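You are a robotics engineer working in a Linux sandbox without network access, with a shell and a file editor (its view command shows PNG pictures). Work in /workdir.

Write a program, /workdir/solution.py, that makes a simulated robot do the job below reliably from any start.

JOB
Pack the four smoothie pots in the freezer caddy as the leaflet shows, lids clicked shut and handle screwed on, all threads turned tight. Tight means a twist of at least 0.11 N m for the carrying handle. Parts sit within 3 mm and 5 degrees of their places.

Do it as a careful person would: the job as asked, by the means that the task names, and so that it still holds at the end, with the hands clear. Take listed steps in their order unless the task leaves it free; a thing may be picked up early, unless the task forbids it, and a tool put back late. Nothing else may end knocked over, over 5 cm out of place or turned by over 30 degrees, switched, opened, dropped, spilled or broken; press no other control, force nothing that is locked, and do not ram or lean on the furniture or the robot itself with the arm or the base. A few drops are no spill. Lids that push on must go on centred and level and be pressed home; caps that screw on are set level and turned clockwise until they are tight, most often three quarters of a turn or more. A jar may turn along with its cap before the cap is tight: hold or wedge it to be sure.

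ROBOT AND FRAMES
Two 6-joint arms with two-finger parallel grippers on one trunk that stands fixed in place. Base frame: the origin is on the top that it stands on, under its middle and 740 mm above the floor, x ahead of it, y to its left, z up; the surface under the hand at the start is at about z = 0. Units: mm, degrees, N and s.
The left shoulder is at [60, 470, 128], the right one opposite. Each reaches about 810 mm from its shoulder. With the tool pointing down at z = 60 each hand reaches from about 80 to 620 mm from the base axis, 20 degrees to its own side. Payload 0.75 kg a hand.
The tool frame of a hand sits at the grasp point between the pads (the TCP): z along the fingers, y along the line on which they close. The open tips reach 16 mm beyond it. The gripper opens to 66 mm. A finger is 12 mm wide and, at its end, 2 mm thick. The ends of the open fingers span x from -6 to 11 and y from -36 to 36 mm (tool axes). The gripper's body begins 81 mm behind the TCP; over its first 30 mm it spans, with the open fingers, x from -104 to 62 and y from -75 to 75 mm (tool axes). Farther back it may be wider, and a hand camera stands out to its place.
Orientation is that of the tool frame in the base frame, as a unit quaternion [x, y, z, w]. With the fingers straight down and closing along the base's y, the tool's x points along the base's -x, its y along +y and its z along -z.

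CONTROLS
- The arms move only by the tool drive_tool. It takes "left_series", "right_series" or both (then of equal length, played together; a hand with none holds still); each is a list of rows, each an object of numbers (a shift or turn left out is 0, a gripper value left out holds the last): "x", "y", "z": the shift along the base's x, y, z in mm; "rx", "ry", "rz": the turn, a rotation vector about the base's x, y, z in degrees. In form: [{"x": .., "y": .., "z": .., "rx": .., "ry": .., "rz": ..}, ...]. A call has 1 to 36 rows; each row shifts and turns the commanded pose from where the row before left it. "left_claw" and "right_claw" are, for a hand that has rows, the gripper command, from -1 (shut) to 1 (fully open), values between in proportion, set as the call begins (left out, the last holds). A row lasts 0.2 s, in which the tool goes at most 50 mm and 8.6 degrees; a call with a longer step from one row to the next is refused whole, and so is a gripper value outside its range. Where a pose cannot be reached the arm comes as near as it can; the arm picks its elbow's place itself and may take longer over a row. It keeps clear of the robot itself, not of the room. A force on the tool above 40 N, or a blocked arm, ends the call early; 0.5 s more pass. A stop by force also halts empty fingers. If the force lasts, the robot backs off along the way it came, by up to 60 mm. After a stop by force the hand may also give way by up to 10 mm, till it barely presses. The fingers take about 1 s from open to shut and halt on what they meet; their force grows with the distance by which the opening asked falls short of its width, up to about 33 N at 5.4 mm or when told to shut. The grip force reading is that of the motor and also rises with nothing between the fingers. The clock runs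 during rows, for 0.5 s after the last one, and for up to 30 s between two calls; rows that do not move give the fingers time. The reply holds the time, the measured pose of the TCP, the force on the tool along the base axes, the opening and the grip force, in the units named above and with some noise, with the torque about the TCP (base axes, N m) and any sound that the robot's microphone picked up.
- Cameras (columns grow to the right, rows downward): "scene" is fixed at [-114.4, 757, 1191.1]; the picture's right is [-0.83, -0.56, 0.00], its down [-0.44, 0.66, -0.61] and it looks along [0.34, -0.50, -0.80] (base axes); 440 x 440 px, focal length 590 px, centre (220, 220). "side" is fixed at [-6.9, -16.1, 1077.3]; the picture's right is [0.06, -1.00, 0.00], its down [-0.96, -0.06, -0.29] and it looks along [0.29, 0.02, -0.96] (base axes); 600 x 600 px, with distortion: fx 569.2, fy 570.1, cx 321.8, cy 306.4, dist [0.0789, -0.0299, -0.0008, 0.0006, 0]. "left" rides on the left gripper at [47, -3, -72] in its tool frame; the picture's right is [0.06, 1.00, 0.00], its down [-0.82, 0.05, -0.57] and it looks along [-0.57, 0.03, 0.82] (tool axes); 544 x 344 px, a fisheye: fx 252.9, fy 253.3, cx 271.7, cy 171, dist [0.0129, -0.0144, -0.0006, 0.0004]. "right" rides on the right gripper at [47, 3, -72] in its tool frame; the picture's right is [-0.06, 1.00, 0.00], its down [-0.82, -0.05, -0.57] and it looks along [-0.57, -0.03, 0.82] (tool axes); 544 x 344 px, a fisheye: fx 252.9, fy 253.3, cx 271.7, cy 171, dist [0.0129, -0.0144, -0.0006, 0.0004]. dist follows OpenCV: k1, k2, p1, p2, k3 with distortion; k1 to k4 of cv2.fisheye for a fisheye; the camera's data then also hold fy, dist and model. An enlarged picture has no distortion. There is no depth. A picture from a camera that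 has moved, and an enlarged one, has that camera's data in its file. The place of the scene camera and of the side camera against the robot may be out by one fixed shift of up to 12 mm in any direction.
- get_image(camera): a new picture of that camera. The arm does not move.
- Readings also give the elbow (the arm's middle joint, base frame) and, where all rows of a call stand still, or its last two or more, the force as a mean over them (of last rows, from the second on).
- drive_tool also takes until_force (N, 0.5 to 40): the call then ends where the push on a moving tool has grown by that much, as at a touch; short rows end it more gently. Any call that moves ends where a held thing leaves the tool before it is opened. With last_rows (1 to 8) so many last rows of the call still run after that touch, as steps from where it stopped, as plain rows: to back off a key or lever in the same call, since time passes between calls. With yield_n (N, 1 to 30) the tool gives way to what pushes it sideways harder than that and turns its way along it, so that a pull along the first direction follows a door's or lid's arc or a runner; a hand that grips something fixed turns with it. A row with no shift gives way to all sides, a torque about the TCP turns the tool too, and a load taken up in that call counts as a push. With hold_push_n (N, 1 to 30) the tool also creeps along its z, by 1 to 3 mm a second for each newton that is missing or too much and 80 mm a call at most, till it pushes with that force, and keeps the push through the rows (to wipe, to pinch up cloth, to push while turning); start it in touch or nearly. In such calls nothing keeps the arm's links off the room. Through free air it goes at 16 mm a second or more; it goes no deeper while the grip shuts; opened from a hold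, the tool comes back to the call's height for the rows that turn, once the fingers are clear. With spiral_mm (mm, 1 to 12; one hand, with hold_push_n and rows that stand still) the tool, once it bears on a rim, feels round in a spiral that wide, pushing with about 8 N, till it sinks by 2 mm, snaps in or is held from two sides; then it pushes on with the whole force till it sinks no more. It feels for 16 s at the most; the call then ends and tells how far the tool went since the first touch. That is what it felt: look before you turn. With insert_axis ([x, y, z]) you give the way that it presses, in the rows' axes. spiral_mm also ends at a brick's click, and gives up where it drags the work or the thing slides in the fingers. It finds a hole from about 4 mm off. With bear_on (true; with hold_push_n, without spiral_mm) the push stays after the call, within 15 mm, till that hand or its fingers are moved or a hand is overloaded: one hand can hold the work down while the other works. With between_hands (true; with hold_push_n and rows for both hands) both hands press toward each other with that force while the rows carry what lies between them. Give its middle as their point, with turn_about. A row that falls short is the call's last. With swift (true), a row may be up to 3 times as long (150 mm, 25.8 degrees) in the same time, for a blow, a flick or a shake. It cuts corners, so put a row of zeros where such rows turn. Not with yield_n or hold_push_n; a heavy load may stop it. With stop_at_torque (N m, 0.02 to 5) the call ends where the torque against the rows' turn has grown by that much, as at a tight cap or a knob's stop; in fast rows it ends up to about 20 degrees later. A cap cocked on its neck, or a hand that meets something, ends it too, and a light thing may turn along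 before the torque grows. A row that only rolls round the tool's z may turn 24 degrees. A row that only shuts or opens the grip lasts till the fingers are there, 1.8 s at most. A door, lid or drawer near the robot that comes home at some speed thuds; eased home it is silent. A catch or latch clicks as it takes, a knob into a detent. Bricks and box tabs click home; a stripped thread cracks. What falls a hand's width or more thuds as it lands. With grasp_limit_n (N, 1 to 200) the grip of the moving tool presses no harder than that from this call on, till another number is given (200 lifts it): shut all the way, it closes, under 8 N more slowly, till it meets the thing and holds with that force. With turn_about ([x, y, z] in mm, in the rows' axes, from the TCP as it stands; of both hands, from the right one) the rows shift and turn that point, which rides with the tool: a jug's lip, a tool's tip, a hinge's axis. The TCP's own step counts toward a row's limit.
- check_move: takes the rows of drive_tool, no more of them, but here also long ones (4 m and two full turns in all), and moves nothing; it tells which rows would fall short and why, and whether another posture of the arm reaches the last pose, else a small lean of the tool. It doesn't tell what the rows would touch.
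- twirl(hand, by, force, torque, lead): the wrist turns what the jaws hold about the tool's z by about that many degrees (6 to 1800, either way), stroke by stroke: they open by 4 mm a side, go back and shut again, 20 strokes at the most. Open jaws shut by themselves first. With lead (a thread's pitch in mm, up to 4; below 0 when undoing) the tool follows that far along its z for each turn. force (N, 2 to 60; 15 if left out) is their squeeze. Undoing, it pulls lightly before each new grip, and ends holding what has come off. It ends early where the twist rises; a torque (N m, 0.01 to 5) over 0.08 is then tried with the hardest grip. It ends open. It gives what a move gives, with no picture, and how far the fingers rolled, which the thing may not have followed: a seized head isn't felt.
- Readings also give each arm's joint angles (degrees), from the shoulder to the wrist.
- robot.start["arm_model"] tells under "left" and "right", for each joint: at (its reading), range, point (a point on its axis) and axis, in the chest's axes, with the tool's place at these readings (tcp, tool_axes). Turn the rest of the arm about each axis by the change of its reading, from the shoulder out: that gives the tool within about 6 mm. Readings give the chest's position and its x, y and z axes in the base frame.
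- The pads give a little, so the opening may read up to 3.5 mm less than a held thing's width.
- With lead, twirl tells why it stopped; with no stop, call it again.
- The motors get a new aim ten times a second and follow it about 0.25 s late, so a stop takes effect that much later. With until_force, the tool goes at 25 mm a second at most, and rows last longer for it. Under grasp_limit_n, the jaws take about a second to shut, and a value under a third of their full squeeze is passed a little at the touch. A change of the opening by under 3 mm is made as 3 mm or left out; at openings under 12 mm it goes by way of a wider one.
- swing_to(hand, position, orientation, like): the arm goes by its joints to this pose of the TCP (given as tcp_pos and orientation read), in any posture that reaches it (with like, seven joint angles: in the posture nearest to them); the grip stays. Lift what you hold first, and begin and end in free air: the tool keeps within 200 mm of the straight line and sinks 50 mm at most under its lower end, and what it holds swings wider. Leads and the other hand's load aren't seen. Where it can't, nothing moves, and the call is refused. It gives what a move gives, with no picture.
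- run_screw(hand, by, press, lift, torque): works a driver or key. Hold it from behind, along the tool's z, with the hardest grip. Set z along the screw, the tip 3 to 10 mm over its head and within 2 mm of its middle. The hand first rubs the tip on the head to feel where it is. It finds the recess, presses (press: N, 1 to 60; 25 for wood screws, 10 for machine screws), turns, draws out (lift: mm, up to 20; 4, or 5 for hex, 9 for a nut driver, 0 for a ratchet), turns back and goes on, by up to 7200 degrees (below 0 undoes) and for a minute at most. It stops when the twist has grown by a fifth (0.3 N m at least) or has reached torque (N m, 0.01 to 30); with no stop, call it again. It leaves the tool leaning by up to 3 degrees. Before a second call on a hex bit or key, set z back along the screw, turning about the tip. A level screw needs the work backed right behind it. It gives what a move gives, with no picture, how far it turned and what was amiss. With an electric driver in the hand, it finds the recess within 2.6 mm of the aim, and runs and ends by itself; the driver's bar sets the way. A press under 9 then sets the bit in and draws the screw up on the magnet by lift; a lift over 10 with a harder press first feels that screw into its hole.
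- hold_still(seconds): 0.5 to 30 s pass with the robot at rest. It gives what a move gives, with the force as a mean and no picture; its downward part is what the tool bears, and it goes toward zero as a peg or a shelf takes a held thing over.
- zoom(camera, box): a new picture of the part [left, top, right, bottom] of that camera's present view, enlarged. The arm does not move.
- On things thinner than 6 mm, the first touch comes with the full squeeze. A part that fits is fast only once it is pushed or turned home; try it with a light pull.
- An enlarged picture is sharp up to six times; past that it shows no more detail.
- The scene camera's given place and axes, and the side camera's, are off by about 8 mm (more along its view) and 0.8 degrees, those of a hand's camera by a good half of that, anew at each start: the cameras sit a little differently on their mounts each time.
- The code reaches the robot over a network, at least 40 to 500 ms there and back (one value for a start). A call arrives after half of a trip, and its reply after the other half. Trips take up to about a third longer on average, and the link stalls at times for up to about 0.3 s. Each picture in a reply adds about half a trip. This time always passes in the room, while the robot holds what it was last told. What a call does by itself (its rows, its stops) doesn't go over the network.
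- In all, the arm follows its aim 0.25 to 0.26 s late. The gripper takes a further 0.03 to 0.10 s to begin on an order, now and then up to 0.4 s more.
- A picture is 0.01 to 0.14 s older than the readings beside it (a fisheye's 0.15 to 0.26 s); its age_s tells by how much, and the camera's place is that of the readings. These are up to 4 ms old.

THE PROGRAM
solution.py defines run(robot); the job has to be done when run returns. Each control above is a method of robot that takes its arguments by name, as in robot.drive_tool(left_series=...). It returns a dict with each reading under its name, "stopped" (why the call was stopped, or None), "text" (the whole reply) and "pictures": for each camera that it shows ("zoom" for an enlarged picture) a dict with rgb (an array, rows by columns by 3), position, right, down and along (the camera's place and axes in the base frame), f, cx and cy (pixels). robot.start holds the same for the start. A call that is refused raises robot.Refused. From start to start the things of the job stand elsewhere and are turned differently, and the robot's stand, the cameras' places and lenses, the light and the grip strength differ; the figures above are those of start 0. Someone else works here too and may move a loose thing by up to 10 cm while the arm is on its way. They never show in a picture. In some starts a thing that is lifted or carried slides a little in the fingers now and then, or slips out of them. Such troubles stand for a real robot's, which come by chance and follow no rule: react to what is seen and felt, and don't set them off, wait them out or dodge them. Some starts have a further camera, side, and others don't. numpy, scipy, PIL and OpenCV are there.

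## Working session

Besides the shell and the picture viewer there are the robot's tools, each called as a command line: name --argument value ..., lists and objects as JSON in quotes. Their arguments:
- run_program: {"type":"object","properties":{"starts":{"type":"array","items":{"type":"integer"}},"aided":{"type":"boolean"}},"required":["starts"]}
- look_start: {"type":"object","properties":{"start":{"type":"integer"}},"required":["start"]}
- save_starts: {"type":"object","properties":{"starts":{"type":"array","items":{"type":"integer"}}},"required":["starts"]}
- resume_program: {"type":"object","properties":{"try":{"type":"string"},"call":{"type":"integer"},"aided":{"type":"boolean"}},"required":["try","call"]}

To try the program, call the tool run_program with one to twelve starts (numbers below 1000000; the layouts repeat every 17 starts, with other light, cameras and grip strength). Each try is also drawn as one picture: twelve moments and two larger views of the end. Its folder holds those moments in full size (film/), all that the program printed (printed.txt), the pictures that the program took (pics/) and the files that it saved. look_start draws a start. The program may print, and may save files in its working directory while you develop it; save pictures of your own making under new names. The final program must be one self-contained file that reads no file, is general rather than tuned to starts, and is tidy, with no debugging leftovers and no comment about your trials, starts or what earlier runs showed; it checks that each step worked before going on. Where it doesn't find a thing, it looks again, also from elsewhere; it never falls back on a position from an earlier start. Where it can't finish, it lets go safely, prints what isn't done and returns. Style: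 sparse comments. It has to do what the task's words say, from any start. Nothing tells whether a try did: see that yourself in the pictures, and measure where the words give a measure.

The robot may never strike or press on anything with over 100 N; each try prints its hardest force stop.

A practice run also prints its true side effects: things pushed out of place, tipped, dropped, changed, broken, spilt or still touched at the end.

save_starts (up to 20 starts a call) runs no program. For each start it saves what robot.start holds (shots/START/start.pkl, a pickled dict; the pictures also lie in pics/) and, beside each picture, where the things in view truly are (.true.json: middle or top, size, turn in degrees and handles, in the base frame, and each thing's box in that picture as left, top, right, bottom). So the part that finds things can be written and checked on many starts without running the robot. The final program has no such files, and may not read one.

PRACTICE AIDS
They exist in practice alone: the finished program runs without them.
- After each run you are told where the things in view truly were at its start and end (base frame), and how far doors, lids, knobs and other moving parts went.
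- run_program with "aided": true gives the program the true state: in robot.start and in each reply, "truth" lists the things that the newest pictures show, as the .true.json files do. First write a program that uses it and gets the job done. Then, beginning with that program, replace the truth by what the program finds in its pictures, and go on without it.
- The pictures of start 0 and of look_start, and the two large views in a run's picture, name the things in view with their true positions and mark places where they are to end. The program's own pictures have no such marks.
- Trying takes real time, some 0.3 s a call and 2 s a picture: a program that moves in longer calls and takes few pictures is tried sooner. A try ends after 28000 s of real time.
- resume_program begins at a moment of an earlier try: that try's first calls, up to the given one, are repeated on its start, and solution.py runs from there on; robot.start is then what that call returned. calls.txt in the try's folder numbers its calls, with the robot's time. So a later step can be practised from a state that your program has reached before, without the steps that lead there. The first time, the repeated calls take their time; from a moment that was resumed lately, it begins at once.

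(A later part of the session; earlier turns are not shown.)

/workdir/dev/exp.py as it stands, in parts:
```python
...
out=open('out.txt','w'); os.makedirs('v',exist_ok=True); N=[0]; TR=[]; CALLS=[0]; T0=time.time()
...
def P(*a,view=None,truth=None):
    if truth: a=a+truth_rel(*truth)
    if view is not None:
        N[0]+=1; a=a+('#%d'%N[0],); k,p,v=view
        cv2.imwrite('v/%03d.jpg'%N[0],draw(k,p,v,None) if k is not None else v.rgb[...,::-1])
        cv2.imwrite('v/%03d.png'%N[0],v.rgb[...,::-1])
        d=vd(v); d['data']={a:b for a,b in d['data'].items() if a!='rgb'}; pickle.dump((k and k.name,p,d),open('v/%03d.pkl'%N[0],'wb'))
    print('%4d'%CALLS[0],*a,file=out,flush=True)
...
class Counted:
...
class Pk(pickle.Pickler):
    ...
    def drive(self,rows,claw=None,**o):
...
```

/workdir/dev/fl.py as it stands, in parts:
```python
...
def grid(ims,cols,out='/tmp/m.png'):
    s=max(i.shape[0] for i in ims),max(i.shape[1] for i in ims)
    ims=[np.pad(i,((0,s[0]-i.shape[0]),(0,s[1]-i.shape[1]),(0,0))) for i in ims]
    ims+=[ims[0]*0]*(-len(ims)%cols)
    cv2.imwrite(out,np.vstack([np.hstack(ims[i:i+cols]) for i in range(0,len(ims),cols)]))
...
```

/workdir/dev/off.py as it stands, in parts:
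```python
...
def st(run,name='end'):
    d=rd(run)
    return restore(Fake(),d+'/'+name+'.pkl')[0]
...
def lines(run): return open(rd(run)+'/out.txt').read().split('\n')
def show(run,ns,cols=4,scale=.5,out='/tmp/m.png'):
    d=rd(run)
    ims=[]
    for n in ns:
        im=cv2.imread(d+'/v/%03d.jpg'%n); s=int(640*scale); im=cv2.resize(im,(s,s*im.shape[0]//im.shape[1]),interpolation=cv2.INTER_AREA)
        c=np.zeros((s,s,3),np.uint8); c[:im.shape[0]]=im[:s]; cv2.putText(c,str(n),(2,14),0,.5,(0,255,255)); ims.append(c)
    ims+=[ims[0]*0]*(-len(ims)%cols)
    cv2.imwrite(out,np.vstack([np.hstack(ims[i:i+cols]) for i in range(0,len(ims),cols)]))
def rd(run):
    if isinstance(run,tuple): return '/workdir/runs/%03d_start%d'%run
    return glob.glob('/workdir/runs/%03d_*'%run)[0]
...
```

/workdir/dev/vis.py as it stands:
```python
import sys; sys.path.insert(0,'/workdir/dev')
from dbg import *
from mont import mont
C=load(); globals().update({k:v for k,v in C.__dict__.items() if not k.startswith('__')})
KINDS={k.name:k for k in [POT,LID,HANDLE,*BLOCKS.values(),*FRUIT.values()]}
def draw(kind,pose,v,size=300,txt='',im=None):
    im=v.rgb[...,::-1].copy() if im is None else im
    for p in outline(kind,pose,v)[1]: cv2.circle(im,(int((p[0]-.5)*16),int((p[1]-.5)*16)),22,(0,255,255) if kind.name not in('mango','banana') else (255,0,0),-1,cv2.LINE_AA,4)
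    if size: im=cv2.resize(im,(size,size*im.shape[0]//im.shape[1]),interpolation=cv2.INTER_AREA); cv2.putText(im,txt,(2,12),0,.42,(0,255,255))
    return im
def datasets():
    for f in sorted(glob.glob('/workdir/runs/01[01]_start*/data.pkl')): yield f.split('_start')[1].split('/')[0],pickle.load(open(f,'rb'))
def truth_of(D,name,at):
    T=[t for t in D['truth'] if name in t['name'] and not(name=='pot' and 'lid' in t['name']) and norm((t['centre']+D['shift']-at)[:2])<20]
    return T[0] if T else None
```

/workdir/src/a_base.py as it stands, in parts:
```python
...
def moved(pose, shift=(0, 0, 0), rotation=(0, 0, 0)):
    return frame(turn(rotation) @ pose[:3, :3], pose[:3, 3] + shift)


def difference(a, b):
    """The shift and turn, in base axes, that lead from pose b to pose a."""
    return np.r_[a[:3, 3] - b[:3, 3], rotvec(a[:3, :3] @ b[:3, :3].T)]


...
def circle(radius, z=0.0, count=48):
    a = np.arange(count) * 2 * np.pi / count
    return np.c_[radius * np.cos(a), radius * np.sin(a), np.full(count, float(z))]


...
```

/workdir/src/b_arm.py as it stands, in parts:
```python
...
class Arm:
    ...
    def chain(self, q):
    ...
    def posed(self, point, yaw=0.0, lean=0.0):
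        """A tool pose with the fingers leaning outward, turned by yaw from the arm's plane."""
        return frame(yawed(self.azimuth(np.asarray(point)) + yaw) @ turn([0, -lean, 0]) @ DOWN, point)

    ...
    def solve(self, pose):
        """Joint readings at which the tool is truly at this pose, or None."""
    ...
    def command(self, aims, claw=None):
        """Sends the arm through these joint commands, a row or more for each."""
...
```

```bash
cd /workdir; awk '$1>=795' runs/041_start59/out.txt | grep -v "in hand" | cut -c1-150
```

```text
 795 === STEP 22 handle on the stud t=1292 real 1302
 798   inspect handle 0.91 [504.1  530.31  14.11] tilt 82.5 #156
 800   inspect handle 0.84 [504.65 530.1   12.68] tilt 83.3 #157
 800 plan handle direct inf False relay 4.958235101605498 ('left', -48, array([210., 105.,  50.]), np.float64(0.00011459665254114654))
 803   above 0.91 [-1.02 -0.43  1.34 -0.01 -0.01 -0.12] #158
 813   gripped [ 1.06  0.49  0.68 -0.44 -0.82 -1.3 ] w 12.6 [ -18.94   17.31  117.75   58.51   32.87 -127.9 ]
 814   reference 0.69 [-0.    0.22  0.04  0.18 -0.33  0.24] #159
 825   set down [-1.02  0.56 -1.86  0.13 -0.46 -0.17] [ 75.29  47.59  63.21 -17.21 116.41 -30.3 ]
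 831   inspect handle 0.67 [212.15 106.05  50.33] tilt 0.1 #161
 833   inspect handle 0.66 [211.87 105.34  49.4 ] tilt 0.3 #162
 833 plan handle direct 1.0647880770020985 ('left', 0) relay inf False
 835   above 0.63 [-0.48  0.22  0.06 -0.1  -0.12  0.22] #163
 840   gripped [-0.21  0.47  0.2  -0.32 -0.16  0.07] w 34.5 [ 66.47  11.07 100.91   0.69  69.22  -8.6 ]
 841   reference 0.58 [-0.18 -0.14 -0.06  0.2   0.27  0.01] #164
 846   caddy 128 143 [ 0.32 -0.14 -0.08 -0.04  0.04 -0.03]
 846   load at [ 1.23  0.83 59.36]
 852   caddy 107 123 [-0.26 -0.03 -0.37 -0.15 -0.09 -0.02]
 852   load at [ 0.4   0.9  17.94]
 859   caddy 110 123 [ 0.14 -0.18  0.04 -0.16 -0.08 -0.01]
 859   load at [-0.7  -0.23 16.92]
 859   lined up [-0.29 -0.17 -0.85 -0.69 -0.65 -0.09] [51.28 35.13 52.57  0.36 93.88 -8.28]
 859   handle down 15 [ -0.29  -0.17 -16.95  -0.69  -0.65  -0.09] [-12.5  16.6  -9.6]
 861   handle down 11 [-0.79  0.62 -8.66  0.02 -0.29 -0.13] [-1.8  0.9 -5.1]
 863   handle down 7 [-0.42  1.09 -5.09 -0.53 -0.7  -0.26] [-5.2  5.9 -6.2]
 864   handle down 4 [-0.05  0.77 -3.99  0.34 -0.14 -0.29] [ 2.3 -4.6  0.9]
 864   handle down 2 [-0.05  0.77 -3.99  0.34 -0.14 -0.29] [ 2.3 -4.6  0.9]
 865   caddy 101 118 [ 0.01 -0.38 -0.2  -0.2  -0.12  0.13]
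 865   load at [1.15 0.56 4.29]
 867   stroke True [  51.32   34.39   56.4     0.61   90.   -149.7 ] 0.07 [-13.5  16.7  -1.4] 136.38374563128642
 873   caddy 181 213 [0.23 0.58 0.13 0.14 0.12 0.04]
 873   seated handle 0.63 [-0.04  0.18  2.53] tilt 0.2 yaw -0.0 left 0 #169
 873 === STEP 23 handle turned tight t=1426 real 1420
 877   caddy 110 120 [-0.77 -0.88 -0.54  0.04  0.06 -0.07]
 877   handle 0.58 [ 0.06  0.22 89.03] #170
 889   stroke True [  51.43   36.31   51.91   -0.69   92.11 -149.2 ] 0.1 [-7.7 14.5  0.6] 142.42658745074834
 894   caddy 100 121 [ 3.13 -3.45 -0.27  0.14  0.04 -0.31]
 894   handle 0.61 [ 0.27  0.35 88.32] #171
 906   stroke True [  51.23   37.97   48.6    -0.19   94.01 -149.6 ] 0.1 [ 14.4 -17.3  11.4] 144.3680775860722
 911   caddy 103 122 [ 3.33 -3.74 -0.3   0.02 -0.02 -0.16]
 911   handle 0.56 [ 0.06  0.18 86.7 ] #172
 923   stroke True [  51.19   39.23   46.81   -0.1    94.59 -149.5 ] 0.08 [-8.5 14.2  0.1] 141.91597167500123
 928   caddy 103 124 [ 3.   -3.26 -0.24 -0.02 -0.   -0.3 ]
 928   handle 0.59 [ 0.28  0.32 86.37] #173
 938    text drive_tool ['stopped in row 20 (left hand): the torque grew by the amount asked; the commanded pose is now the measured one']
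 938   stroke False [51.93 40.37 45.38 -0.29 96.4  69.9 ] -0.13 [ 2.5 -2.3  1.7] 138.69612096470922
 939   tighten 69.5999892283849 0.17 33.5
 940   tighten 67.69999335197036 0.18 33.5
 941   tighten 65.69999289147951 0.18 33.5
 942   tighten 63.69999715712744 0.24 33.5
 943   tighten 61.70000285696965 0.23 33.5
 944   tighten 59.80000656235554 0.24 33.5
 945   tighten 57.700009705790116 0.22 33.5
 946   tighten 55.900010592962005 0.23 33.5
 947   tighten 53.79999759566609 0.31 33.5
 948   tighten 51.90000933148076 0.26 33.5
 949   tighten 49.999998860348555 0.33 33.4
 955   caddy 175 186 [ 2.5  -0.54  0.13  0.11  0.15 -0.06]
 955   seated handle 0.6 [-0.14  0.12 -0.56] tilt 0.3 yaw -0.0 left 0 #174
 960 end []
```

```bash
cd /workdir; grep -E "STEP|stack|nudge|TROUBLE" runs/041_start56/out.txt | sed -n 7,40p | cut -c1-130; awk '$1>=548 && $1<=645' runs/041_start56/out.txt | grep -v " caddy " | cut -c1-150; echo; awk '$1>=600 && $1<=640' runs/041_start53/out.txt | cut -c1-190
```

```text
 230 === STEP 6 spinach block in its pot t=380 real 452
 259   stack 0.7 [ 0.79 -0.65  0.52 -0.45]
 259 === STEP 7 carrot block in its pot t=424 real 492
 297   stack 2.9 [ 0.07  0.33  0.78 -2.46]
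 297   nudge carrot block [-0.74  2.63  0.  ] on top 0.3 right 26 -1 1 z [ 0.  0. -1.]
 315   stack 0.9 [ 0.09 -0.76  0.32  0.11]
 315 === STEP 8 raspberry block in its pot t=508 real 574
 350   stack 3.2 [ 0.28 -0.45  3.19 -0.15]
 350   nudge raspberry block [-3.05 -0.08  0.  ] on top 1.1 right 26 -1 1 z [ 0.  0. -1.]
 370   stack 3.2 [ 0.22 -0.68  3.16  0.15]
 370   nudge raspberry block [-3.06 -0.49  0.  ] on top 1.0 right 26 -1 1 z [ 0.  0. -1.]
 511   stack 1.8 [ 0.1  -0.39  1.34 -1.19]
 511 === STEP 9 blueberry block in its pot t=788 real 838
 640 TROUBLE the right hand can't be lined up with the caddy
 718   stack 1.0 [-0.65  0.52  0.01  1.04]
 718 === STEP 10 banana in its pot t=1079 real 1167
 760   stack 1.6 [ 0.79 -0.65  0.57 -0.25  1.03 -1.25]
 760 === STEP 11 mango in its pot t=1139 real 1227
 794   stack 1.6 [-0.34 -0.19  0.33  0.13  1.26 -0.19]
 794 === STEP 12 strawberry in its pot t=1190 real 1271
 857   stack 2.7 [ 0.1  -0.39  2.49 -0.96  0.14 -1.21]
 857   nudge strawberry [2.35 0.25 0.  ] side 1.1 left 16 -1 1 z [ 0.  0. -1.]
 880   stack 4.2 [ 0.1  -0.39  4.13 -0.78  1.92 -0.8 ]
 880   nudge strawberry [2.21 0.02 0.  ] side 0.1 left 26 -1 1 z [ 0.  0. -1.]
 900   stack 4.2 [ 0.1  -0.39  4.09 -0.78  3.27 -1.08]
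 900   nudge strawberry [-3.63  0.73  0.  ] on top 0.1 left 36 1 1 z [ 0.  0. -1.]
 919   stack 1.5 [ 0.1  -0.39  1.13 -0.6   0.53 -1.44]
 919 === STEP 13 kiwi in its pot t=1367 real 1432
1010   stack 2.4 [ 0.28  0.54  0.73  1.06 -0.81 -0.81]
1010   nudge kiwi [1.55 1.87 0.  ] side 3.2 right 16 1 1 z [-0.13 -0.16 -0.98]
1056   stack 2.9 [0.37 0.53 1.78 2.29 1.92 2.04]
1056   nudge kiwi [-1.66 -1.9   0.  ] on top 0.3 right 36 -1 1 z [ 0.  0. -1.]
1077   stack 1.3 [0.5  0.67 1.02 0.83 1.12 0.68]
1077 === STEP 14 lid on the green pot t=1612 real 1643
 554   in hand 0.62 w 37.4 [-0.02  0.02  0.05  0.    0.    0.  ] #79
 554   load at [ 0.41  0.7  11.04]
 554   lined up [ 0.53  0.9   1.   -0.76  0.2  -0.01] [78.7  39.46 54.23 -1.55 87.01  3.97]
 560   SLID [ 0.24  0.58 -2.7   0.   -0.   -0.  ]
 560   in hand 0.49 w 37.4 [0. 0. 0. 0. 0. 0.] #80
 560   load at [ 1.29  1.72 -7.46]
 569   in hand 0.4 w 37.4 [-0.09 -0.05 -0.04  0.   -0.    0.  ] #81
 569   load at [ 0.61  2.66 -3.46]
 578   in hand 0.48 w 37.4 [-0.05 -0.1  -0.01  0.   -0.    0.  ] #82
 578   load at [ 0.52  1.99 -3.53]
 587   in hand 0.5 w 37.4 [-0.02 -0.14  0.01  0.   -0.   -0.  ] #83
 587   load at [ 0.92  2.21 -2.24]
 596   in hand 0.53 w 37.4 [-0.01 -0.13  0.01  0.   -0.   -0.  ] #84
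 596   load at [ 0.68  2.19 -1.69]
 605   in hand 0.55 w 37.4 [-0.   -0.12  0.01  0.   -0.   -0.  ] #85
 605   load at [ 0.76  2.52 -0.17]
 614   in hand 0.58 w 37.4 [ 0.22 -0.17  0.08  0.   -0.    0.  ] #86
 614   load at [ 1.44  1.22 -0.92]
 623   in hand 0.44 w 37.4 [ 0.04 -0.09  0.02  0.   -0.   -0.  ] #87
 623   load at [ 1.33  2.67 -4.35]
 632   in hand 0.43 w 37.4 [ 0.05 -0.06  0.02  0.   -0.    0.  ] #88
 632   load at [ 1.25  3.32 -3.48]
 640 TROUBLE the right hand can't be lined up with the caddy
 644   in hand 0.66 w 37.4 [ 0.26 -0.19  0.11  0.   -0.   -0.  ] #89

 600   caddy 172 187 [-0.01  0.03  0.27 -0.1  -0.02 -0.  ]
 602   caddy 162 174 [-0.22 -0.05  0.14  0.    0.06  0.02]
 602   lined up [ 0.46 -0.6  -1.1  -0.07 -0.   -0.03] [58.36 15.27 97.51  3.16 66.8  70.83]
 604   pressed [-0.55  0.94 -1.35  0.25 -0.06 -0.01] [ 0.14 -0.15 -0.58  0.04 -0.07 -0.07] [-1.6  1.1  4.8]
 606   dragged [-0.03 -0.03 -0.68] 39.6 [-5.1  7.6  2.7]
 611   caddy 276 296 [ 0.6  -0.03  0.05 -0.1  -0.15  0.02]
 611   under spinach block 0.95 [ 0.36 -0.84]
 611   under pot 0.47 [-0.21 -0.51]
 611   seated banana 0.87 [-0.31 -0.79  0.17] tilt 0.1 yaw -0.2 left 16 #102
 611   stack 0.9 [-0.21 -0.51  0.36 -0.84 -0.31 -0.59]
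 611 === STEP 11 mango in its pot t=1068 real 1100
 614   inspect mango 0.88 [ 272.17 -113.99   17.17] tilt 2.1 #103
 616   inspect mango 0.8 [ 271.62 -113.58   18.57] tilt 4.0 #104
 616 plan mango direct 2.784387799576922 ('left', 16) relay inf False
 621   above 0.92 [-0.37  0.08 -0.53 -0.03  0.01 -0.04] #105
 629 TROUBLE the fingers do not get round the mango
 636   caddy 412 418 [-0.02  0.24  0.27 -0.01  0.06  0.04]
 639   inspect mango 0.91 [ 272.31 -113.93   17.1 ] tilt 1.8 #106
```

```bash
cd /workdir; python - <<'E'
import numpy as np
np.set_printoptions(precision=2,suppress=True,linewidth=200)
L=[l.split() for l in open('runs/041_start56/trace.txt')]
R=[(i,np.array(l[1:],float)) for i,l in enumerate(L) if l[0]=='r']
sel=[(i,v) for i,v in R if abs(v[6]-78.7)<1.5 and 37<v[7]<48]
for i,v in sel[4:40]:
    print(i,'q',v[18:24].round(1),'step',(v[6:12]-v[:6])[:5],'lead',(v[12:18]-v[6:12])[1:3],'miss',(v[6:12]-v[18:24])[:5],v[30:].round())
E
```

```text
354 q [78.8 39.7 54.5 -1.6 87.1  4.1] step [ 0.    0.    0.   -0.49 -0.86] lead [-1.06 -1.01] miss [ 0.02  0.   -0.8  -0.18  0.34] [ 0.  4. -1.]
355 q [78.7 39.6 54.4 -1.6 87.5  4.1] step [-0.08  0.   -0.9   0.    0.45] lead [-1.06 -1.55] miss [-0.01  0.03 -0.77 -0.01  0.05] [ 4. 18.  3.]
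356 q [78.7 39.6 54.1 -1.6 87.6  4.1] step [-0.07  0.   -0.79  0.    0.  ] lead [-1.06 -1.69] miss [ 0.02  0.09 -0.59 -0.07  0.06] [ 4. 18.  2.]
357 q [78.7 39.6 54.1 -1.6 87.3  4.1] step [ 0.    0.   -0.37  0.   -0.25] lead [-1.06 -1.71] miss [-0.01  0.02 -0.39 -0.    0.03] [ 3. 13.  1.]
358 q [78.7 39.5 54.2 -1.7 87.2  3.9] step [ 0.    0.   -0.36 -0.03  0.  ] lead [-1.06 -1.71] miss [-0.    0.04 -0.43  0.07  0.1 ] [ 4. 13.  1.]
359 q [78.7 40.2 53.1 -1.7 88.6  3.9] step [ 0.    0.92 -1.99  0.    1.62] lead [ 0.37 -1.71] miss [-0.03  0.27 -0.89 -0.01  0.26] [ 1.  3. -0.]
360 q [78.7 40.2 53.  -1.6 88.6  3.9] step [ 0.    0.   -0.52  0.    0.  ] lead [-1.02 -1.71] miss [ 0.01  0.   -0.42 -0.1  -0.01] [-0. -3. -3.]
361 q [78.7 40.1 53.4 -1.7 88.3  3.9] step [ 0.   -0.18  0.    0.   -0.54] lead [-2.47 -1.24] miss [-0.01 -0.09 -0.4   0.09 -0.23] [ 4. 20.  3.]
362 q [78.8 40.1 52.9 -1.7 88.4  3.9] step [ 0.   0.  -0.6  0.   0. ] lead [-1.04 -1.71] miss [-0.02 -0.01 -0.14  0.03 -0.13] [ 4. 14.  3.]
363 q [78.8 40.1 53.  -1.7 88.4  3.9] step [ 0.    0.    0.    0.   -0.32] lead [-1.04 -1.25] miss [ 0.    0.01 -0.08  0.   -0.31] [ 3. 14.  5.]
364 q [78.8 40.1 53.1 -1.7 88.4  3.9] step [-0.09  0.   -0.35  0.    0.  ] lead [-1.04 -1.71] miss [-0.03  0.05 -0.35 -0.01 -0.02] [ 3. 16.  3.]
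365 q [78.8 40.1 53.5 -1.7 88.1  3.9] step [ 0.    0.    0.    0.   -0.48] lead [-1.04 -1.26] miss [ 0.   -0.   -0.38  0.   -0.16] [ 4. 17.  4.]
366 q [78.8 40.1 53.2 -1.6 88.1  3.9] step [ 0.    0.   -0.54  0.    0.  ] lead [-1.04 -1.71] miss [-0.01  0.   -0.24 -0.1   0.01] [ 3. 15.  4.]
367 q [78.6 40.1 53.4 -1.6 87.8  3.9] step [-0.07  0.   -0.23  0.    0.  ] lead [-1.04 -1.71] miss [ 0.05  0.02 -0.45 -0.03  0.27] [ 0.  2. -1.]
368 q [78.6 40.  53.6 -1.5 87.6  3.9] step [ 0.    0.   -0.31  0.    0.  ] lead [-1.04 -1.71] miss [ 0.02  0.05 -0.52 -0.09  0.22] [ 4. 18.  3.]
369 q [78.6 39.4 54.3 -1.5 86.9  3.9] step [ 0.   -0.29  0.    0.   -0.12] lead [-2.49 -1.3 ] miss [-0.02  0.31 -0.72 -0.01  0.56] [ 1.  3. -2.]
370 q [78.7 40.7 54.7 -1.5 86.6  4. ] step [-0.05  1.22 -0.09  0.05 -0.35] lead [ 0.45 -1.71] miss [-0.06 -0.03 -0.56 -0.01  0.07] [ 4. 18.  2.]
371 q [78.7 40.7 55.  -1.5 86.2  4. ] step [-0.06  0.    0.    0.   -0.56] lead [-1.  -1.3] miss [-0.06 -0.   -0.32  0.   -0.18] [ 4. 17.  4.]
372 q [78.7 40.7 55.1 -1.5 86.2  4. ] step [-0.06  0.   -0.48  0.    0.  ] lead [-1.   -1.71] miss [-0.04  0.04 -0.53  0.    0.03] [ 5. 17.  3.]
373 q [78.8 40.7 55.2 -1.5 86.   4.1] step [-0.04  0.   -0.48  0.    0.  ] lead [-1.   -1.71] miss [-0.12 -0.   -0.61  0.01  0.17] [ 5. 18.  2.]
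374 q [78.8 40.7 55.6 -1.6 85.7  4.3] step [-0.11  0.   -0.5   0.    0.  ] lead [-1.   -1.71] miss [-0.12  0.03 -0.88  0.1   0.31] [ 3. 19.  3.]
375 q [78.8 40.6 55.  -1.6 86.8  4.3] step [-0.1   0.   -1.43  0.    1.11] lead [-1.   -1.71] miss [-0.09  0.06 -0.87 -0.01  0.09] [ 3. 13.  0.]
376 q [78.6 40.6 54.7 -1.5 86.8  4.2] step [-0.09  0.   -0.78  0.    0.  ] lead [-1.   -1.71] miss [ 0.1   0.   -0.49 -0.1  -0.01] [ 4. 18.  2.]
377 q [78.7 40.6 54.7 -1.5 86.9  4.2] step [ 0.07  0.   -0.49  0.    0.  ] lead [-1.   -1.71] miss [-0.06  0.02 -0.5  -0.01 -0.11] [ 4. 19.  3.]
378 q [78.7 40.6 55.2 -1.5 86.6  4.2] step [-0.07  0.   -0.56  0.    0.  ] lead [-1.   -1.71] miss [-0.01  0.01 -1.03  0.02  0.32] [ 4. 22.  3.]
379 q [78.7 40.6 55.  -1.5 86.6  4.2] step [ 0.    0.   -0.82  0.    0.  ] lead [-1.   -1.71] miss [ 0.    0.02 -0.6  -0.04  0.  ] [-1. -6. -5.]
380 q [78.6 40.5 55.  -1.4 86.5  4.2] step [ 0.    0.   -0.58  0.    0.  ] lead [-1.   -1.71] miss [ 0.02  0.05 -0.62 -0.09  0.09] [ 4. 18.  3.]
381 q [78.6 40.5 54.9 -1.4 86.6  4.2] step [-0.04  0.   -0.53  0.    0.  ] lead [-1.   -1.71] miss [ 0.03  0.01 -0.43  0.03 -0.11] [ 4. 18.  1.]
382 q [78.6 40.5 55.1 -1.4 86.5  4.2] step [ 0.04  0.   -0.49  0.    0.  ] lead [-1.   -1.71] miss [ 0.02  0.02 -0.69 -0.01  0.09] [ 4. 19.  3.]
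383 q [78.6 40.5 54.8 -1.4 86.6  4.2] step [ 0.    0.   -0.65  0.    0.  ] lead [-1.   -1.71] miss [ 0.03  0.09 -0.46 -0.01  0.03] [ 2. 12.  2.]
384 q [78.6 40.5 54.5 -1.4 86.8  4.2] step [ 0.    0.   -0.38  0.    0.  ] lead [-1.   -1.71] miss [-0.01  0.01 -0.08 -0.   -0.21] [1. 9. 0.]
385 q [78.6 40.4 54.6 -1.4 86.8  4.2] step [ 0.    0.    0.    0.   -0.33] lead [-1.  -1.3] miss [-0.    0.04 -0.13 -0.   -0.32] [ 4. 15.  3.]
386 q [78.6 40.4 54.8 -1.3 86.3  4.2] step [ 0.    0.    0.    0.   -0.44] lead [-1.  -1.3] miss [ 0.   -0.01 -0.2  -0.1   0.06] [ 4. 16.  3.]
387 q [78.6 40.4 55.2 -1.3 86.4  4.2] step [-0.03  0.   -0.19  0.    0.  ] lead [-1.   -1.71] miss [-0.02  0.04 -0.55  0.   -0.09] [ 4. 18.  3.]
388 q [78.6 40.4 54.6 -1.2 86.6  4.2] step [ 0.    0.   -0.57  0.    0.  ] lead [-1.   -1.71] miss [ 0.   -0.    0.01 -0.1  -0.21] [ 2. 12.  3.]
389 q [78.6 40.4 55.  -1.3 86.3  4.2] step [ 0.    0.    0.   -0.19 -0.21] lead [-1.  -1.3] miss [-0.01 -0.   -0.4  -0.09  0.09] [ 2.  9. -1.]
```

```bash
cd /workdir/dev; cat > t1.py <<'E'
from off import *
for s in range(51,63):
    T=np.array([[a.trim for a in st((41,s),'s%02d'%i).arms] for i in range(3,24,1)])
    print(s,*['%s up %s..%s dn %s..%s |'%('lr'[a],T[:,a,0,1:3].min(0).round(1),T[:,a,0,1:3].max(0).round(1),T[:,a,1,1:3].min(0).round(1),T[:,a,1,1:3].max(0).round(1)) for a in (0,1)],abs(T[...,[0,3,4,5]]).max().round(1))
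E
python t1.py; cd ..; python - <<'E'
import numpy as np
np.set_printoptions(precision=2,suppress=True,linewidth=200)
L=[l.split() for l in open('runs/041_start53/trace.txt')]
R=[(i,np.array(l[1:],float)) for i,l in enumerate(L) if l[0]=='l']
import re
print([l for l in open('runs/041_start53/out.txt') if 'gripped' in l][9:12])
sel=[(i,v) for i,v in R if v[6]>68 and v[7]>45]
for i,v in sel[:22]:
    print(i,'q',v[18:24].round(1),'step',(v[6:12]-v[:6])[:5],'lead',(v[12:18]-v[6:12])[1:3],'miss',(v[6:12]-v[18:24])[:5],v[30:].round())
E
```

```text
51 l up [-0.  -0.4]..[ 0.4 -0. ] dn [-0.1 -0.4]..[0.4 0.1] | r up [-0.4 -0.1]..[0.1 0.6] dn [-0.1 -0.4]..[0.3 0.5] | 0.4
52 l up [-0.5 -0.1]..[0.1 0.5] dn [-0.3 -0.2]..[0.1 0.7] | r up [-0.2 -0.9]..[0.6 0.1] dn [-0.1 -0.9]..[0.5 0.2] | 0.9
53 l up [ 0.4 -0.9]..[0.9 0.3] dn [ 0.4 -0.9]..[ 0.9 -0.2] | r up [-0.2 -0.2]..[0.2 0.9] dn [-0.2 -0.3]..[0.3 0.6] | 0.6
54 l up [-0.3 -0.9]..[0.1 0.9] dn [-0.2 -0.9]..[0.4 0.9] | r up [-0.1 -0.9]..[ 0.3 -0.1] dn [ 0.  -0.9]..[ 0.5 -0.1] | 0.9
55 l up [-0.5 -0.1]..[0.  0.8] dn [-0.3  0. ]..[0.3 0.8] | r up [-0.3  0.1]..[0.2 0.7] dn [ 0. -0.]..[0.4 0.8] | 0.6
56 l up [-0. -0.]..[0.3 0.7] dn [-0.2  0.2]..[0.1 0.9] | r up [ 0.1 -0.9]..[ 0.9 -0.1] dn [ 0.2 -0.9]..[ 0.8 -0.2] | 0.8
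57 l up [-0.5  0.3]..[0.  0.9] dn [-0.2  0.1]..[0.2 0.7] | r up [-0.2 -0.5]..[0.4 0.1] dn [ 0.1 -0.4]..[0.4 0.4] | 0.5
58 l up [-0.4 -0.1]..[0.2 0.5] dn [-0.1 -0.1]..[0.4 0.5] | r up [-0.3 -0.5]..[0.3 0.5] dn [ 0.  -0.8]..[0.4 0.7] | 0.6
59 l up [-0.4 -0.6]..[0.2 0.9] dn [-0.5 -0.7]..[0.2 0.9] | r up [-0.1 -0.7]..[0.4 0.1] dn [ 0.1 -0.7]..[ 0.5 -0. ] | 0.8
60 l up [-0.4  0. ]..[-0.1  0.5] dn [-0.1 -0.1]..[0.2 0.4] | r up [-0.2 -0.5]..[0.2 0.2] dn [ 0.1 -0.4]..[0.3 0.4] | 0.5
61 l up [-0.2 -0.9]..[0.8 0.1] dn [ 0.2 -0.9]..[ 0.9 -0. ] | r up [-0.4 -0.1]..[-0.1  0.4] dn [-0.1 -0.1]..[0.2 0.4] | 0.7
62 l up [-0.3 -0.2]..[0.3 0.5] dn [-0.1 -0.4]..[0.4 0.3] | r up [-0.4 -0.8]..[0.8 0.4] dn [-0.4 -0.7]..[0.7 0.4] | 0.8
[' 521   gripped [ 0.64 -0.38  0.55 -0.15  0.08  0.48] w 26.6 [ 36.7   -2.98 135.02  -2.1   30.01   1.  ]\n', ' 658   gripped [-1.32  0.49 -1.68  0.02  0.45 -1.01] w 21.0 [ 67.02  49.5   49.     8.21  66.2  157.9 ]\n', ' 692   gripped [ 0.13 -0.38  0.28  0.08 -0.02  0.52] w 26.6 [ 32.01  12.6  114.21  -1.99  51.6    0.6 ]\n']
```

```bash
cd /workdir/dev; cat > t1.py <<'E'
from off import *
import matplotlib; matplotlib.use('Agg'); import matplotlib.pyplot as plt
fig,ax=plt.subplots(4,6,figsize=(20,11))
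for r,(s,side) in enumerate([(54,'l'),(56,'r'),(53,'l'),(59,'l')]):
    J=st((41,s)); a=J.arms['lr'.index(side)]; a.trim*=0
    V=np.array([l.split()[1:] for l in open(rd((41,s))+'/trace.txt') if l[0]==side],float)
    beg,goal,aim,q,h=[V[:,i:i+6] for i in range(0,30,6)]
    res=np.array([am-qq-a.lag(qq,hh) for am,qq,hh in zip(aim,q,h)])
    for c,j in enumerate((1,2)):
        ok=(abs(q-beg)[:,j]>.4)&(abs(goal-q).max(1)<3)&(np.sign(q-beg)[:,j]==h[:,j])
        for k,(x,n) in enumerate(((np.arange(len(q)),'t'),(q[:,j],'q%d'%j),(q[:,1]+q[:,2] if j==2 else q[:,0],'q1+q2' if j==2 else 'q0'))):
            ax[r,c*3+k].scatter(x[ok],res[ok,j],c=np.where(h[ok,j]>0,'r','b'),s=8); ax[r,c*3+k].set_title('%d%s joint %d vs %s'%(s,side,j,n)); ax[r,c*3+k].set_ylim(-2.2,2.2); ax[r,c*3+k].grid()
plt.tight_layout(); plt.savefig('/tmp/m.png',dpi=75)
E
python t1.py
```

```text
Traceback (most recent call last):
  File "/workdir/dev/t1.py", line 2, in <module>
    import matplotlib; matplotlib.use('Agg'); import matplotlib.pyplot as plt
    ^^^^^^^^^^^^^^^^^
ModuleNotFoundError: No module named 'matplotlib'
```

View /tmp/m.png

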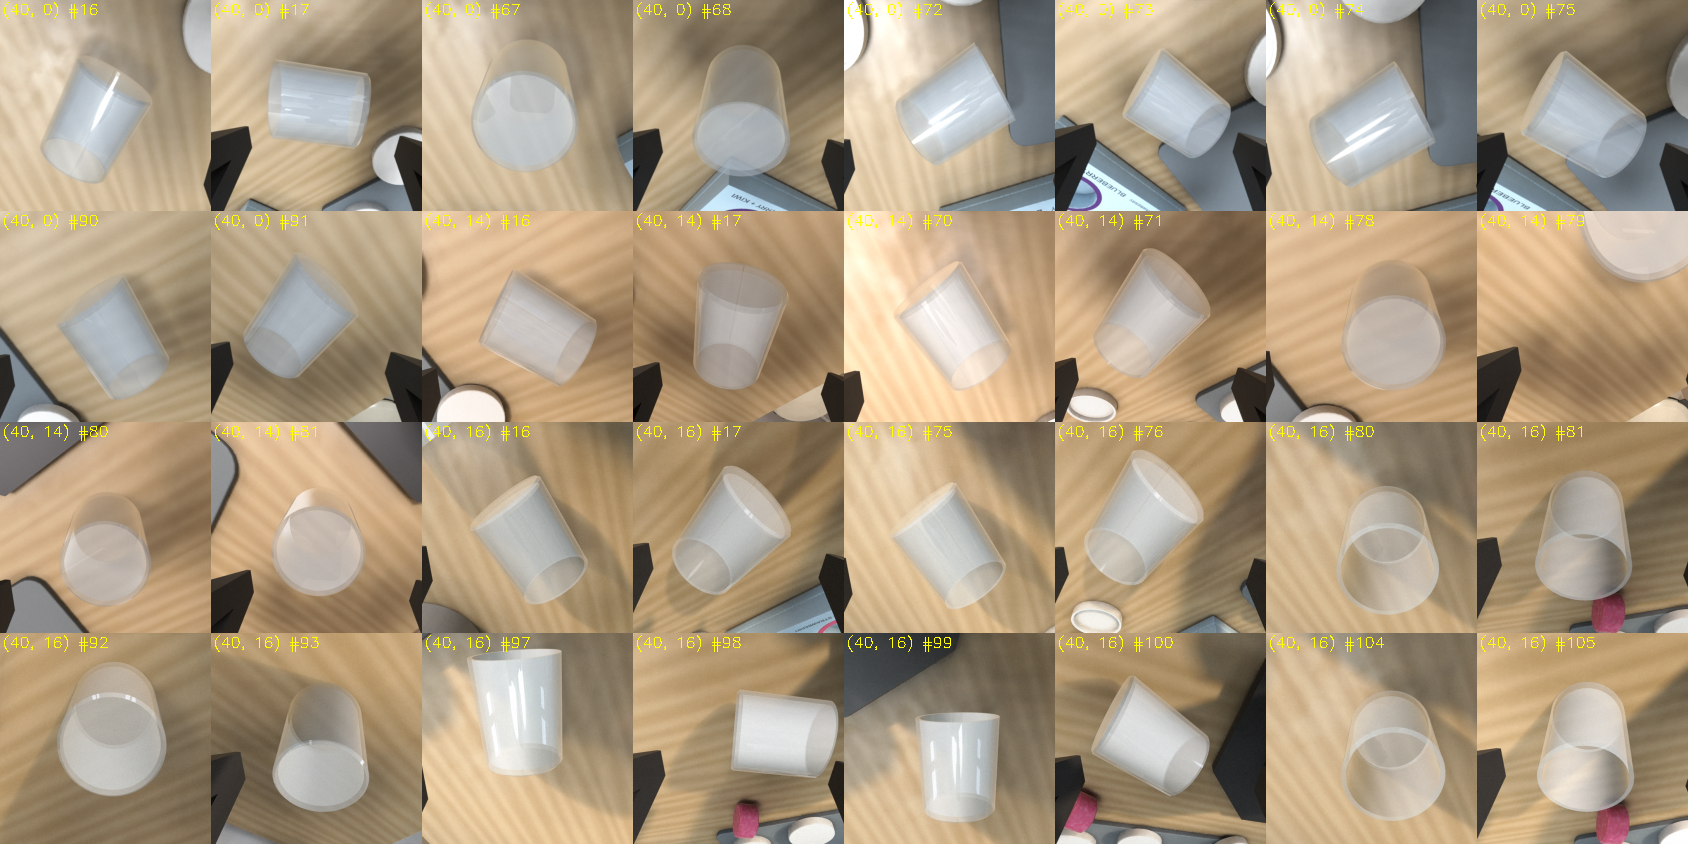

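```bash
cd /workdir/dev; cat > t1.py <<'E'
from off import *
def sc(x,y,c,t):
    im=np.full((200,260,3),255,np.uint8)
    for g in (-2,-1,0,1,2): cv2.line(im,(0,100-45*g),(260,100-45*g),(200,200,200))
    for a,b,k in zip((x-x.min())/np.ptp(x)*250+5,100-45*y,c): cv2.circle(im,(int(a),int(b)),2,(0,0,255) if k>0 else (255,0,0),-1)
    cv2.putText(im,t+' %.0f..%.0f'%(x.min(),x.max()),(2,12),0,.42,(0,0,0)); im[:,-1]=0; im[-1]=0; return im
rows=[]
for r,(s,side) in enumerate([(54,'l'),(56,'r'),(53,'l'),(59,'l')]):
    J=st((41,s)); a=J.arms['lr'.index(side)]; a.trim*=0
    V=np.array([l.split()[1:] for l in open(rd((41,s))+'/trace.txt') if l[0]==side],float)
    beg,goal,aim,q,h=[V[:,i:i+6] for i in range(0,30,6)]
    res=np.array([am-qq-a.lag(qq,hh) for am,qq,hh in zip(aim,q,h)]); row=[]
    for c,j in enumerate((1,2)):
        ok=(abs(q-beg)[:,j]>.4)&(abs(goal-q).max(1)<3)&(np.sign(q-beg)[:,j]==h[:,j])
        for k,(x,n) in enumerate(((np.arange(len(q)),'t'),(q[:,j],'q%d'%j),(q[:,0],'q0'))):
            row.append(sc(x[ok],res[ok,j],h[ok,j],'%d%s j%d vs %s'%(s,side,j,n)))
    rows.append(np.hstack(row))
cv2.imwrite('/tmp/m.png',np.vstack(rows))
E
python t1.py && echo ok
```

```text
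ok
```

View /tmp/m.png

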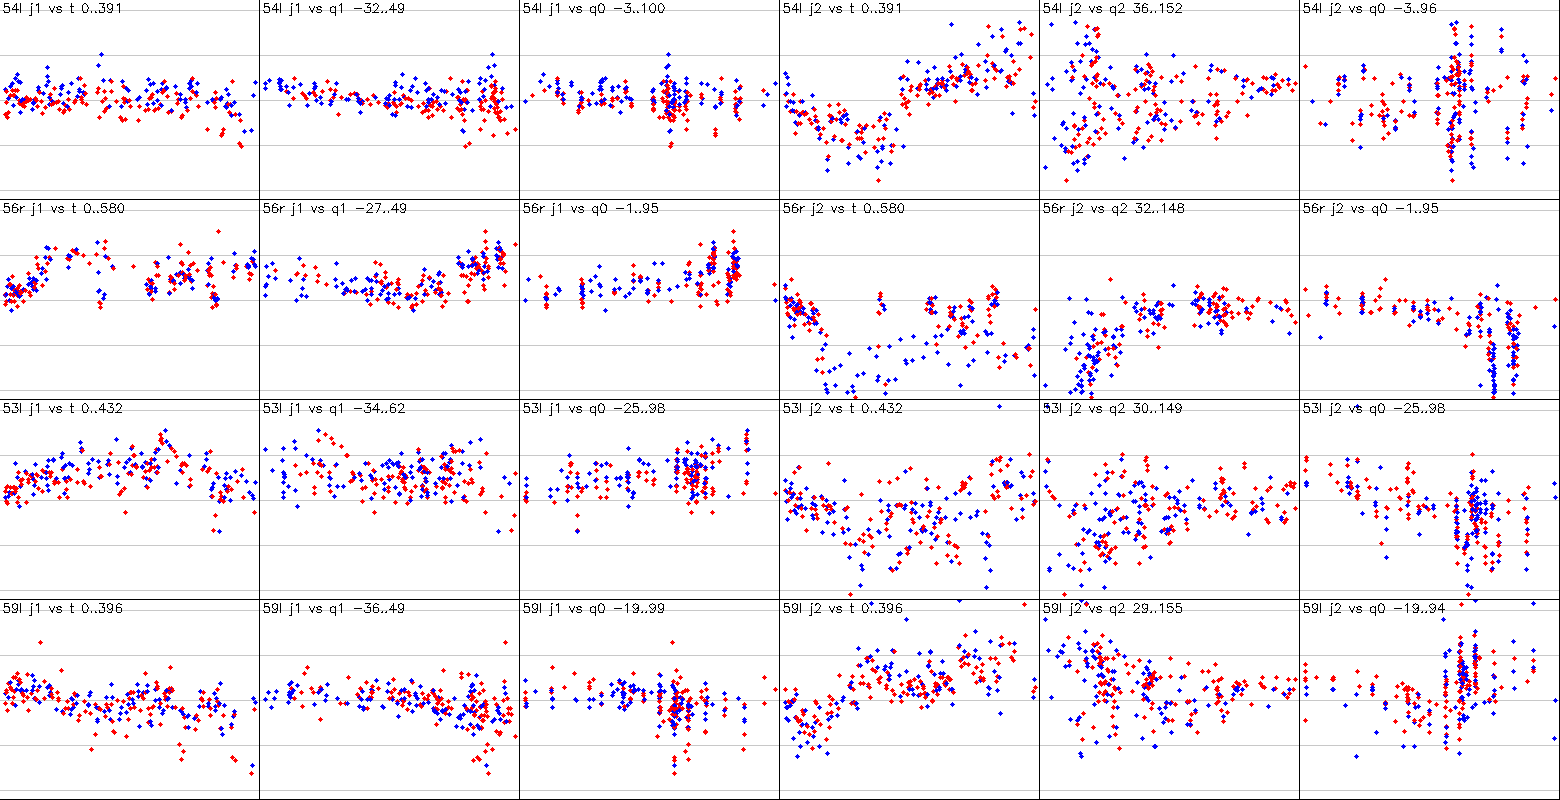

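```bash
cd /workdir; cat > solution.py <<'E'
import sys; sys.path.insert(0,'/workdir/dev')
from exp import *
def run(robot):
    J=Job(Counted(robot)); a=J.arms[0]
    home=a.posed([330,150,220],0,10); a.go(home)
    def probe(name):
        a.trim*=0; q=a.solve(home)
        a.command([q+3,q+2,q+1,q,q,q,q]); r=a.q-q
        P(name,r.round(2),difference(a.chain(a.q)[0],a.chain(q)[0]).round(2))
    probe('first'); probe('again')
    for k in range(4): a.drive([np.array([0,0,.04,0,0,0])]*36)
    a.drive([np.array([0,0,-5.76,0,0,0]),STILL]); probe('tiny shift')
    for k in range(2): a.drive([np.array([0,0,0,0,0,.04])]*36)
    a.drive([np.array([0,0,0,0,0,-2.88]),STILL]); probe('tiny turn')
    for k in range(40): a.drive([STILL])
    probe('40 stills')
    rng=np.random.default_rng(0)
    for n in range(2):
        for k in range(40): a.go(moved(home,rng.normal(0,2,3),rng.normal(0,1,3)),8)
        probe('40 small')
    for n in range(3):
        for k in range(15): a.go(a.posed([rng.uniform(200,400),rng.uniform(100,400),rng.uniform(180,250)],rng.uniform(-90,90),rng.uniform(0,20)),35)
        a.go(home); probe('15 big')
    a.aim=None; probe('anchored')
E
```

```text
(no output)
```

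run_program --starts '[54]' --aided true

```text
start 54: the program ran to its end; ended at 432 s after 190 calls; force stops 0; side effects: none; picture: runs/042_start54/film.png
truly, at the start (base frame, mm): freezer caddy middle [348.0, 46.0, 24.0], turned -90.0 degrees; freezer pot middle [481.0, 326.0, 39.0], turned -93.0 degrees; frozen spinach block middle [423.0, -117.0, 19.0], turned 66.0 degrees; banana chunk middle [337.0, -297.0, 20.0], turned -170.0 degrees; freezer pot middle [440.0, 230.0, 39.0], turned -90.0 degrees; frozen carrot block middle [263.0, -315.0, 18.0], turned -126.0 degrees; mango cube middle [119.0, -86.0, 11.0], turned 70.0 degrees; freezer pot middle [350.0, 320.0, 39.0], turned -90.0 degrees; frozen raspberry block middle [275.0, -190.0, 19.0], turned -90.0 degrees; hulled strawberry middle [218.0, -185.0, 17.0], turned 169.0 degrees; freezer pot middle [350.0, 230.0, 39.0], turned -90.0 degrees; frozen blueberry block middle [417.0, -303.0, 19.0], turned 86.0 degrees; kiwi chunk middle [336.0, -118.0, 17.0], turned 172.0 degrees; pot lid middle [350.0, 410.0, 14.0], turned -90.0 degrees; pot lid middle [240.0, 441.0, 14.0], turned 153.0 degrees; pot lid middle [260.0, 320.0, 14.0], turned -90.0 degrees
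truly, at the end (base frame, mm): freezer caddy middle [348.0, 46.0, 24.0], turned -90.0 degrees; freezer pot middle [481.0, 326.0, 39.0], turned -93.0 degrees; frozen spinach block middle [423.0, -117.0, 19.0], turned 66.0 degrees; banana chunk middle [337.0, -297.0, 20.0], turned -170.0 degrees; freezer pot middle [440.0, 230.0, 39.0], turned -90.0 degrees; frozen carrot block middle [263.0, -315.0, 18.0], turned -126.0 degrees; mango cube middle [119.0, -86.0, 11.0], turned 70.0 degrees; freezer pot middle [350.0, 320.0, 39.0], turned -90.0 degrees; frozen raspberry block middle [275.0, -190.0, 19.0], turned -90.0 degrees; hulled strawberry middle [218.0, -185.0, 17.0], turned 169.0 degrees; freezer pot middle [350.0, 230.0, 39.0], turned -90.0 degrees; frozen blueberry block middle [417.0, -303.0, 19.0], turned 86.0 degrees; kiwi chunk middle [336.0, -118.0, 17.0], turned 172.0 degrees; pot lid middle [350.0, 410.0, 14.0], turned -90.0 degrees; pot lid middle [240.0, 441.0, 14.0], turned 153.0 degrees; pot lid middle [260.0, 320.0, 14.0], turned -90.0 degrees
```

```bash
cd /workdir; cat runs/042_start54/out.txt | cut -c1-200
```

```text
   3 first [0.19 1.94 0.96 0.02 0.17 0.25] [ -1.93   0.07 -19.84   2.31   2.02   0.06]
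   4 again [ 0.16  2.29  0.45 -0.1   0.28  0.25] [ -0.21  -1.09 -19.58   2.35   1.9    0.09]
  10 tiny shift [ 0.37  2.21  1.65 -0.09 -0.62  0.45] [ -2.41  -0.85 -25.34   2.5    2.06   0.08]
  14 tiny turn [-0.03  2.16  1.66  0.21 -0.54  0.15] [ -1.2    0.67 -25.09   2.36   2.29   0.19]
  55 40 stills [ 0.09  2.09  1.84  0.12 -0.72  0.15] [ -1.73   0.45 -25.51   2.37   2.18   0.07]
  96 40 small [ 0.1   1.92  2.14 -0.08 -1.03  0.05] [ -1.48   1.   -25.82   2.36   1.9   -0.05]
 137 40 small [ 0.14  2.01  2.15 -0.11 -0.92  0.15] [ -1.81   1.11 -26.62   2.53   2.02   0.01]
 154 15 big [ 0.08  2.2   1.66  0.01 -0.91  0.15] [ -0.44  -0.47 -25.25   2.23   1.93   0.07]
 171 15 big [ 0.26  2.09  1.64  0.1  -0.92  0.25] [ -1.72  -1.48 -24.3    2.06   1.92  -0.  ]
 188 15 big [ 0.16  2.15  1.55  0.   -0.54  0.25] [ -1.45  -0.13 -24.42   2.39   2.06   0.09]
 190 anchored [0.16 1.73 1.15 0.2  0.07 0.25] [ -2.69   0.29 -19.29   2.1    2.08   0.1 ]
```

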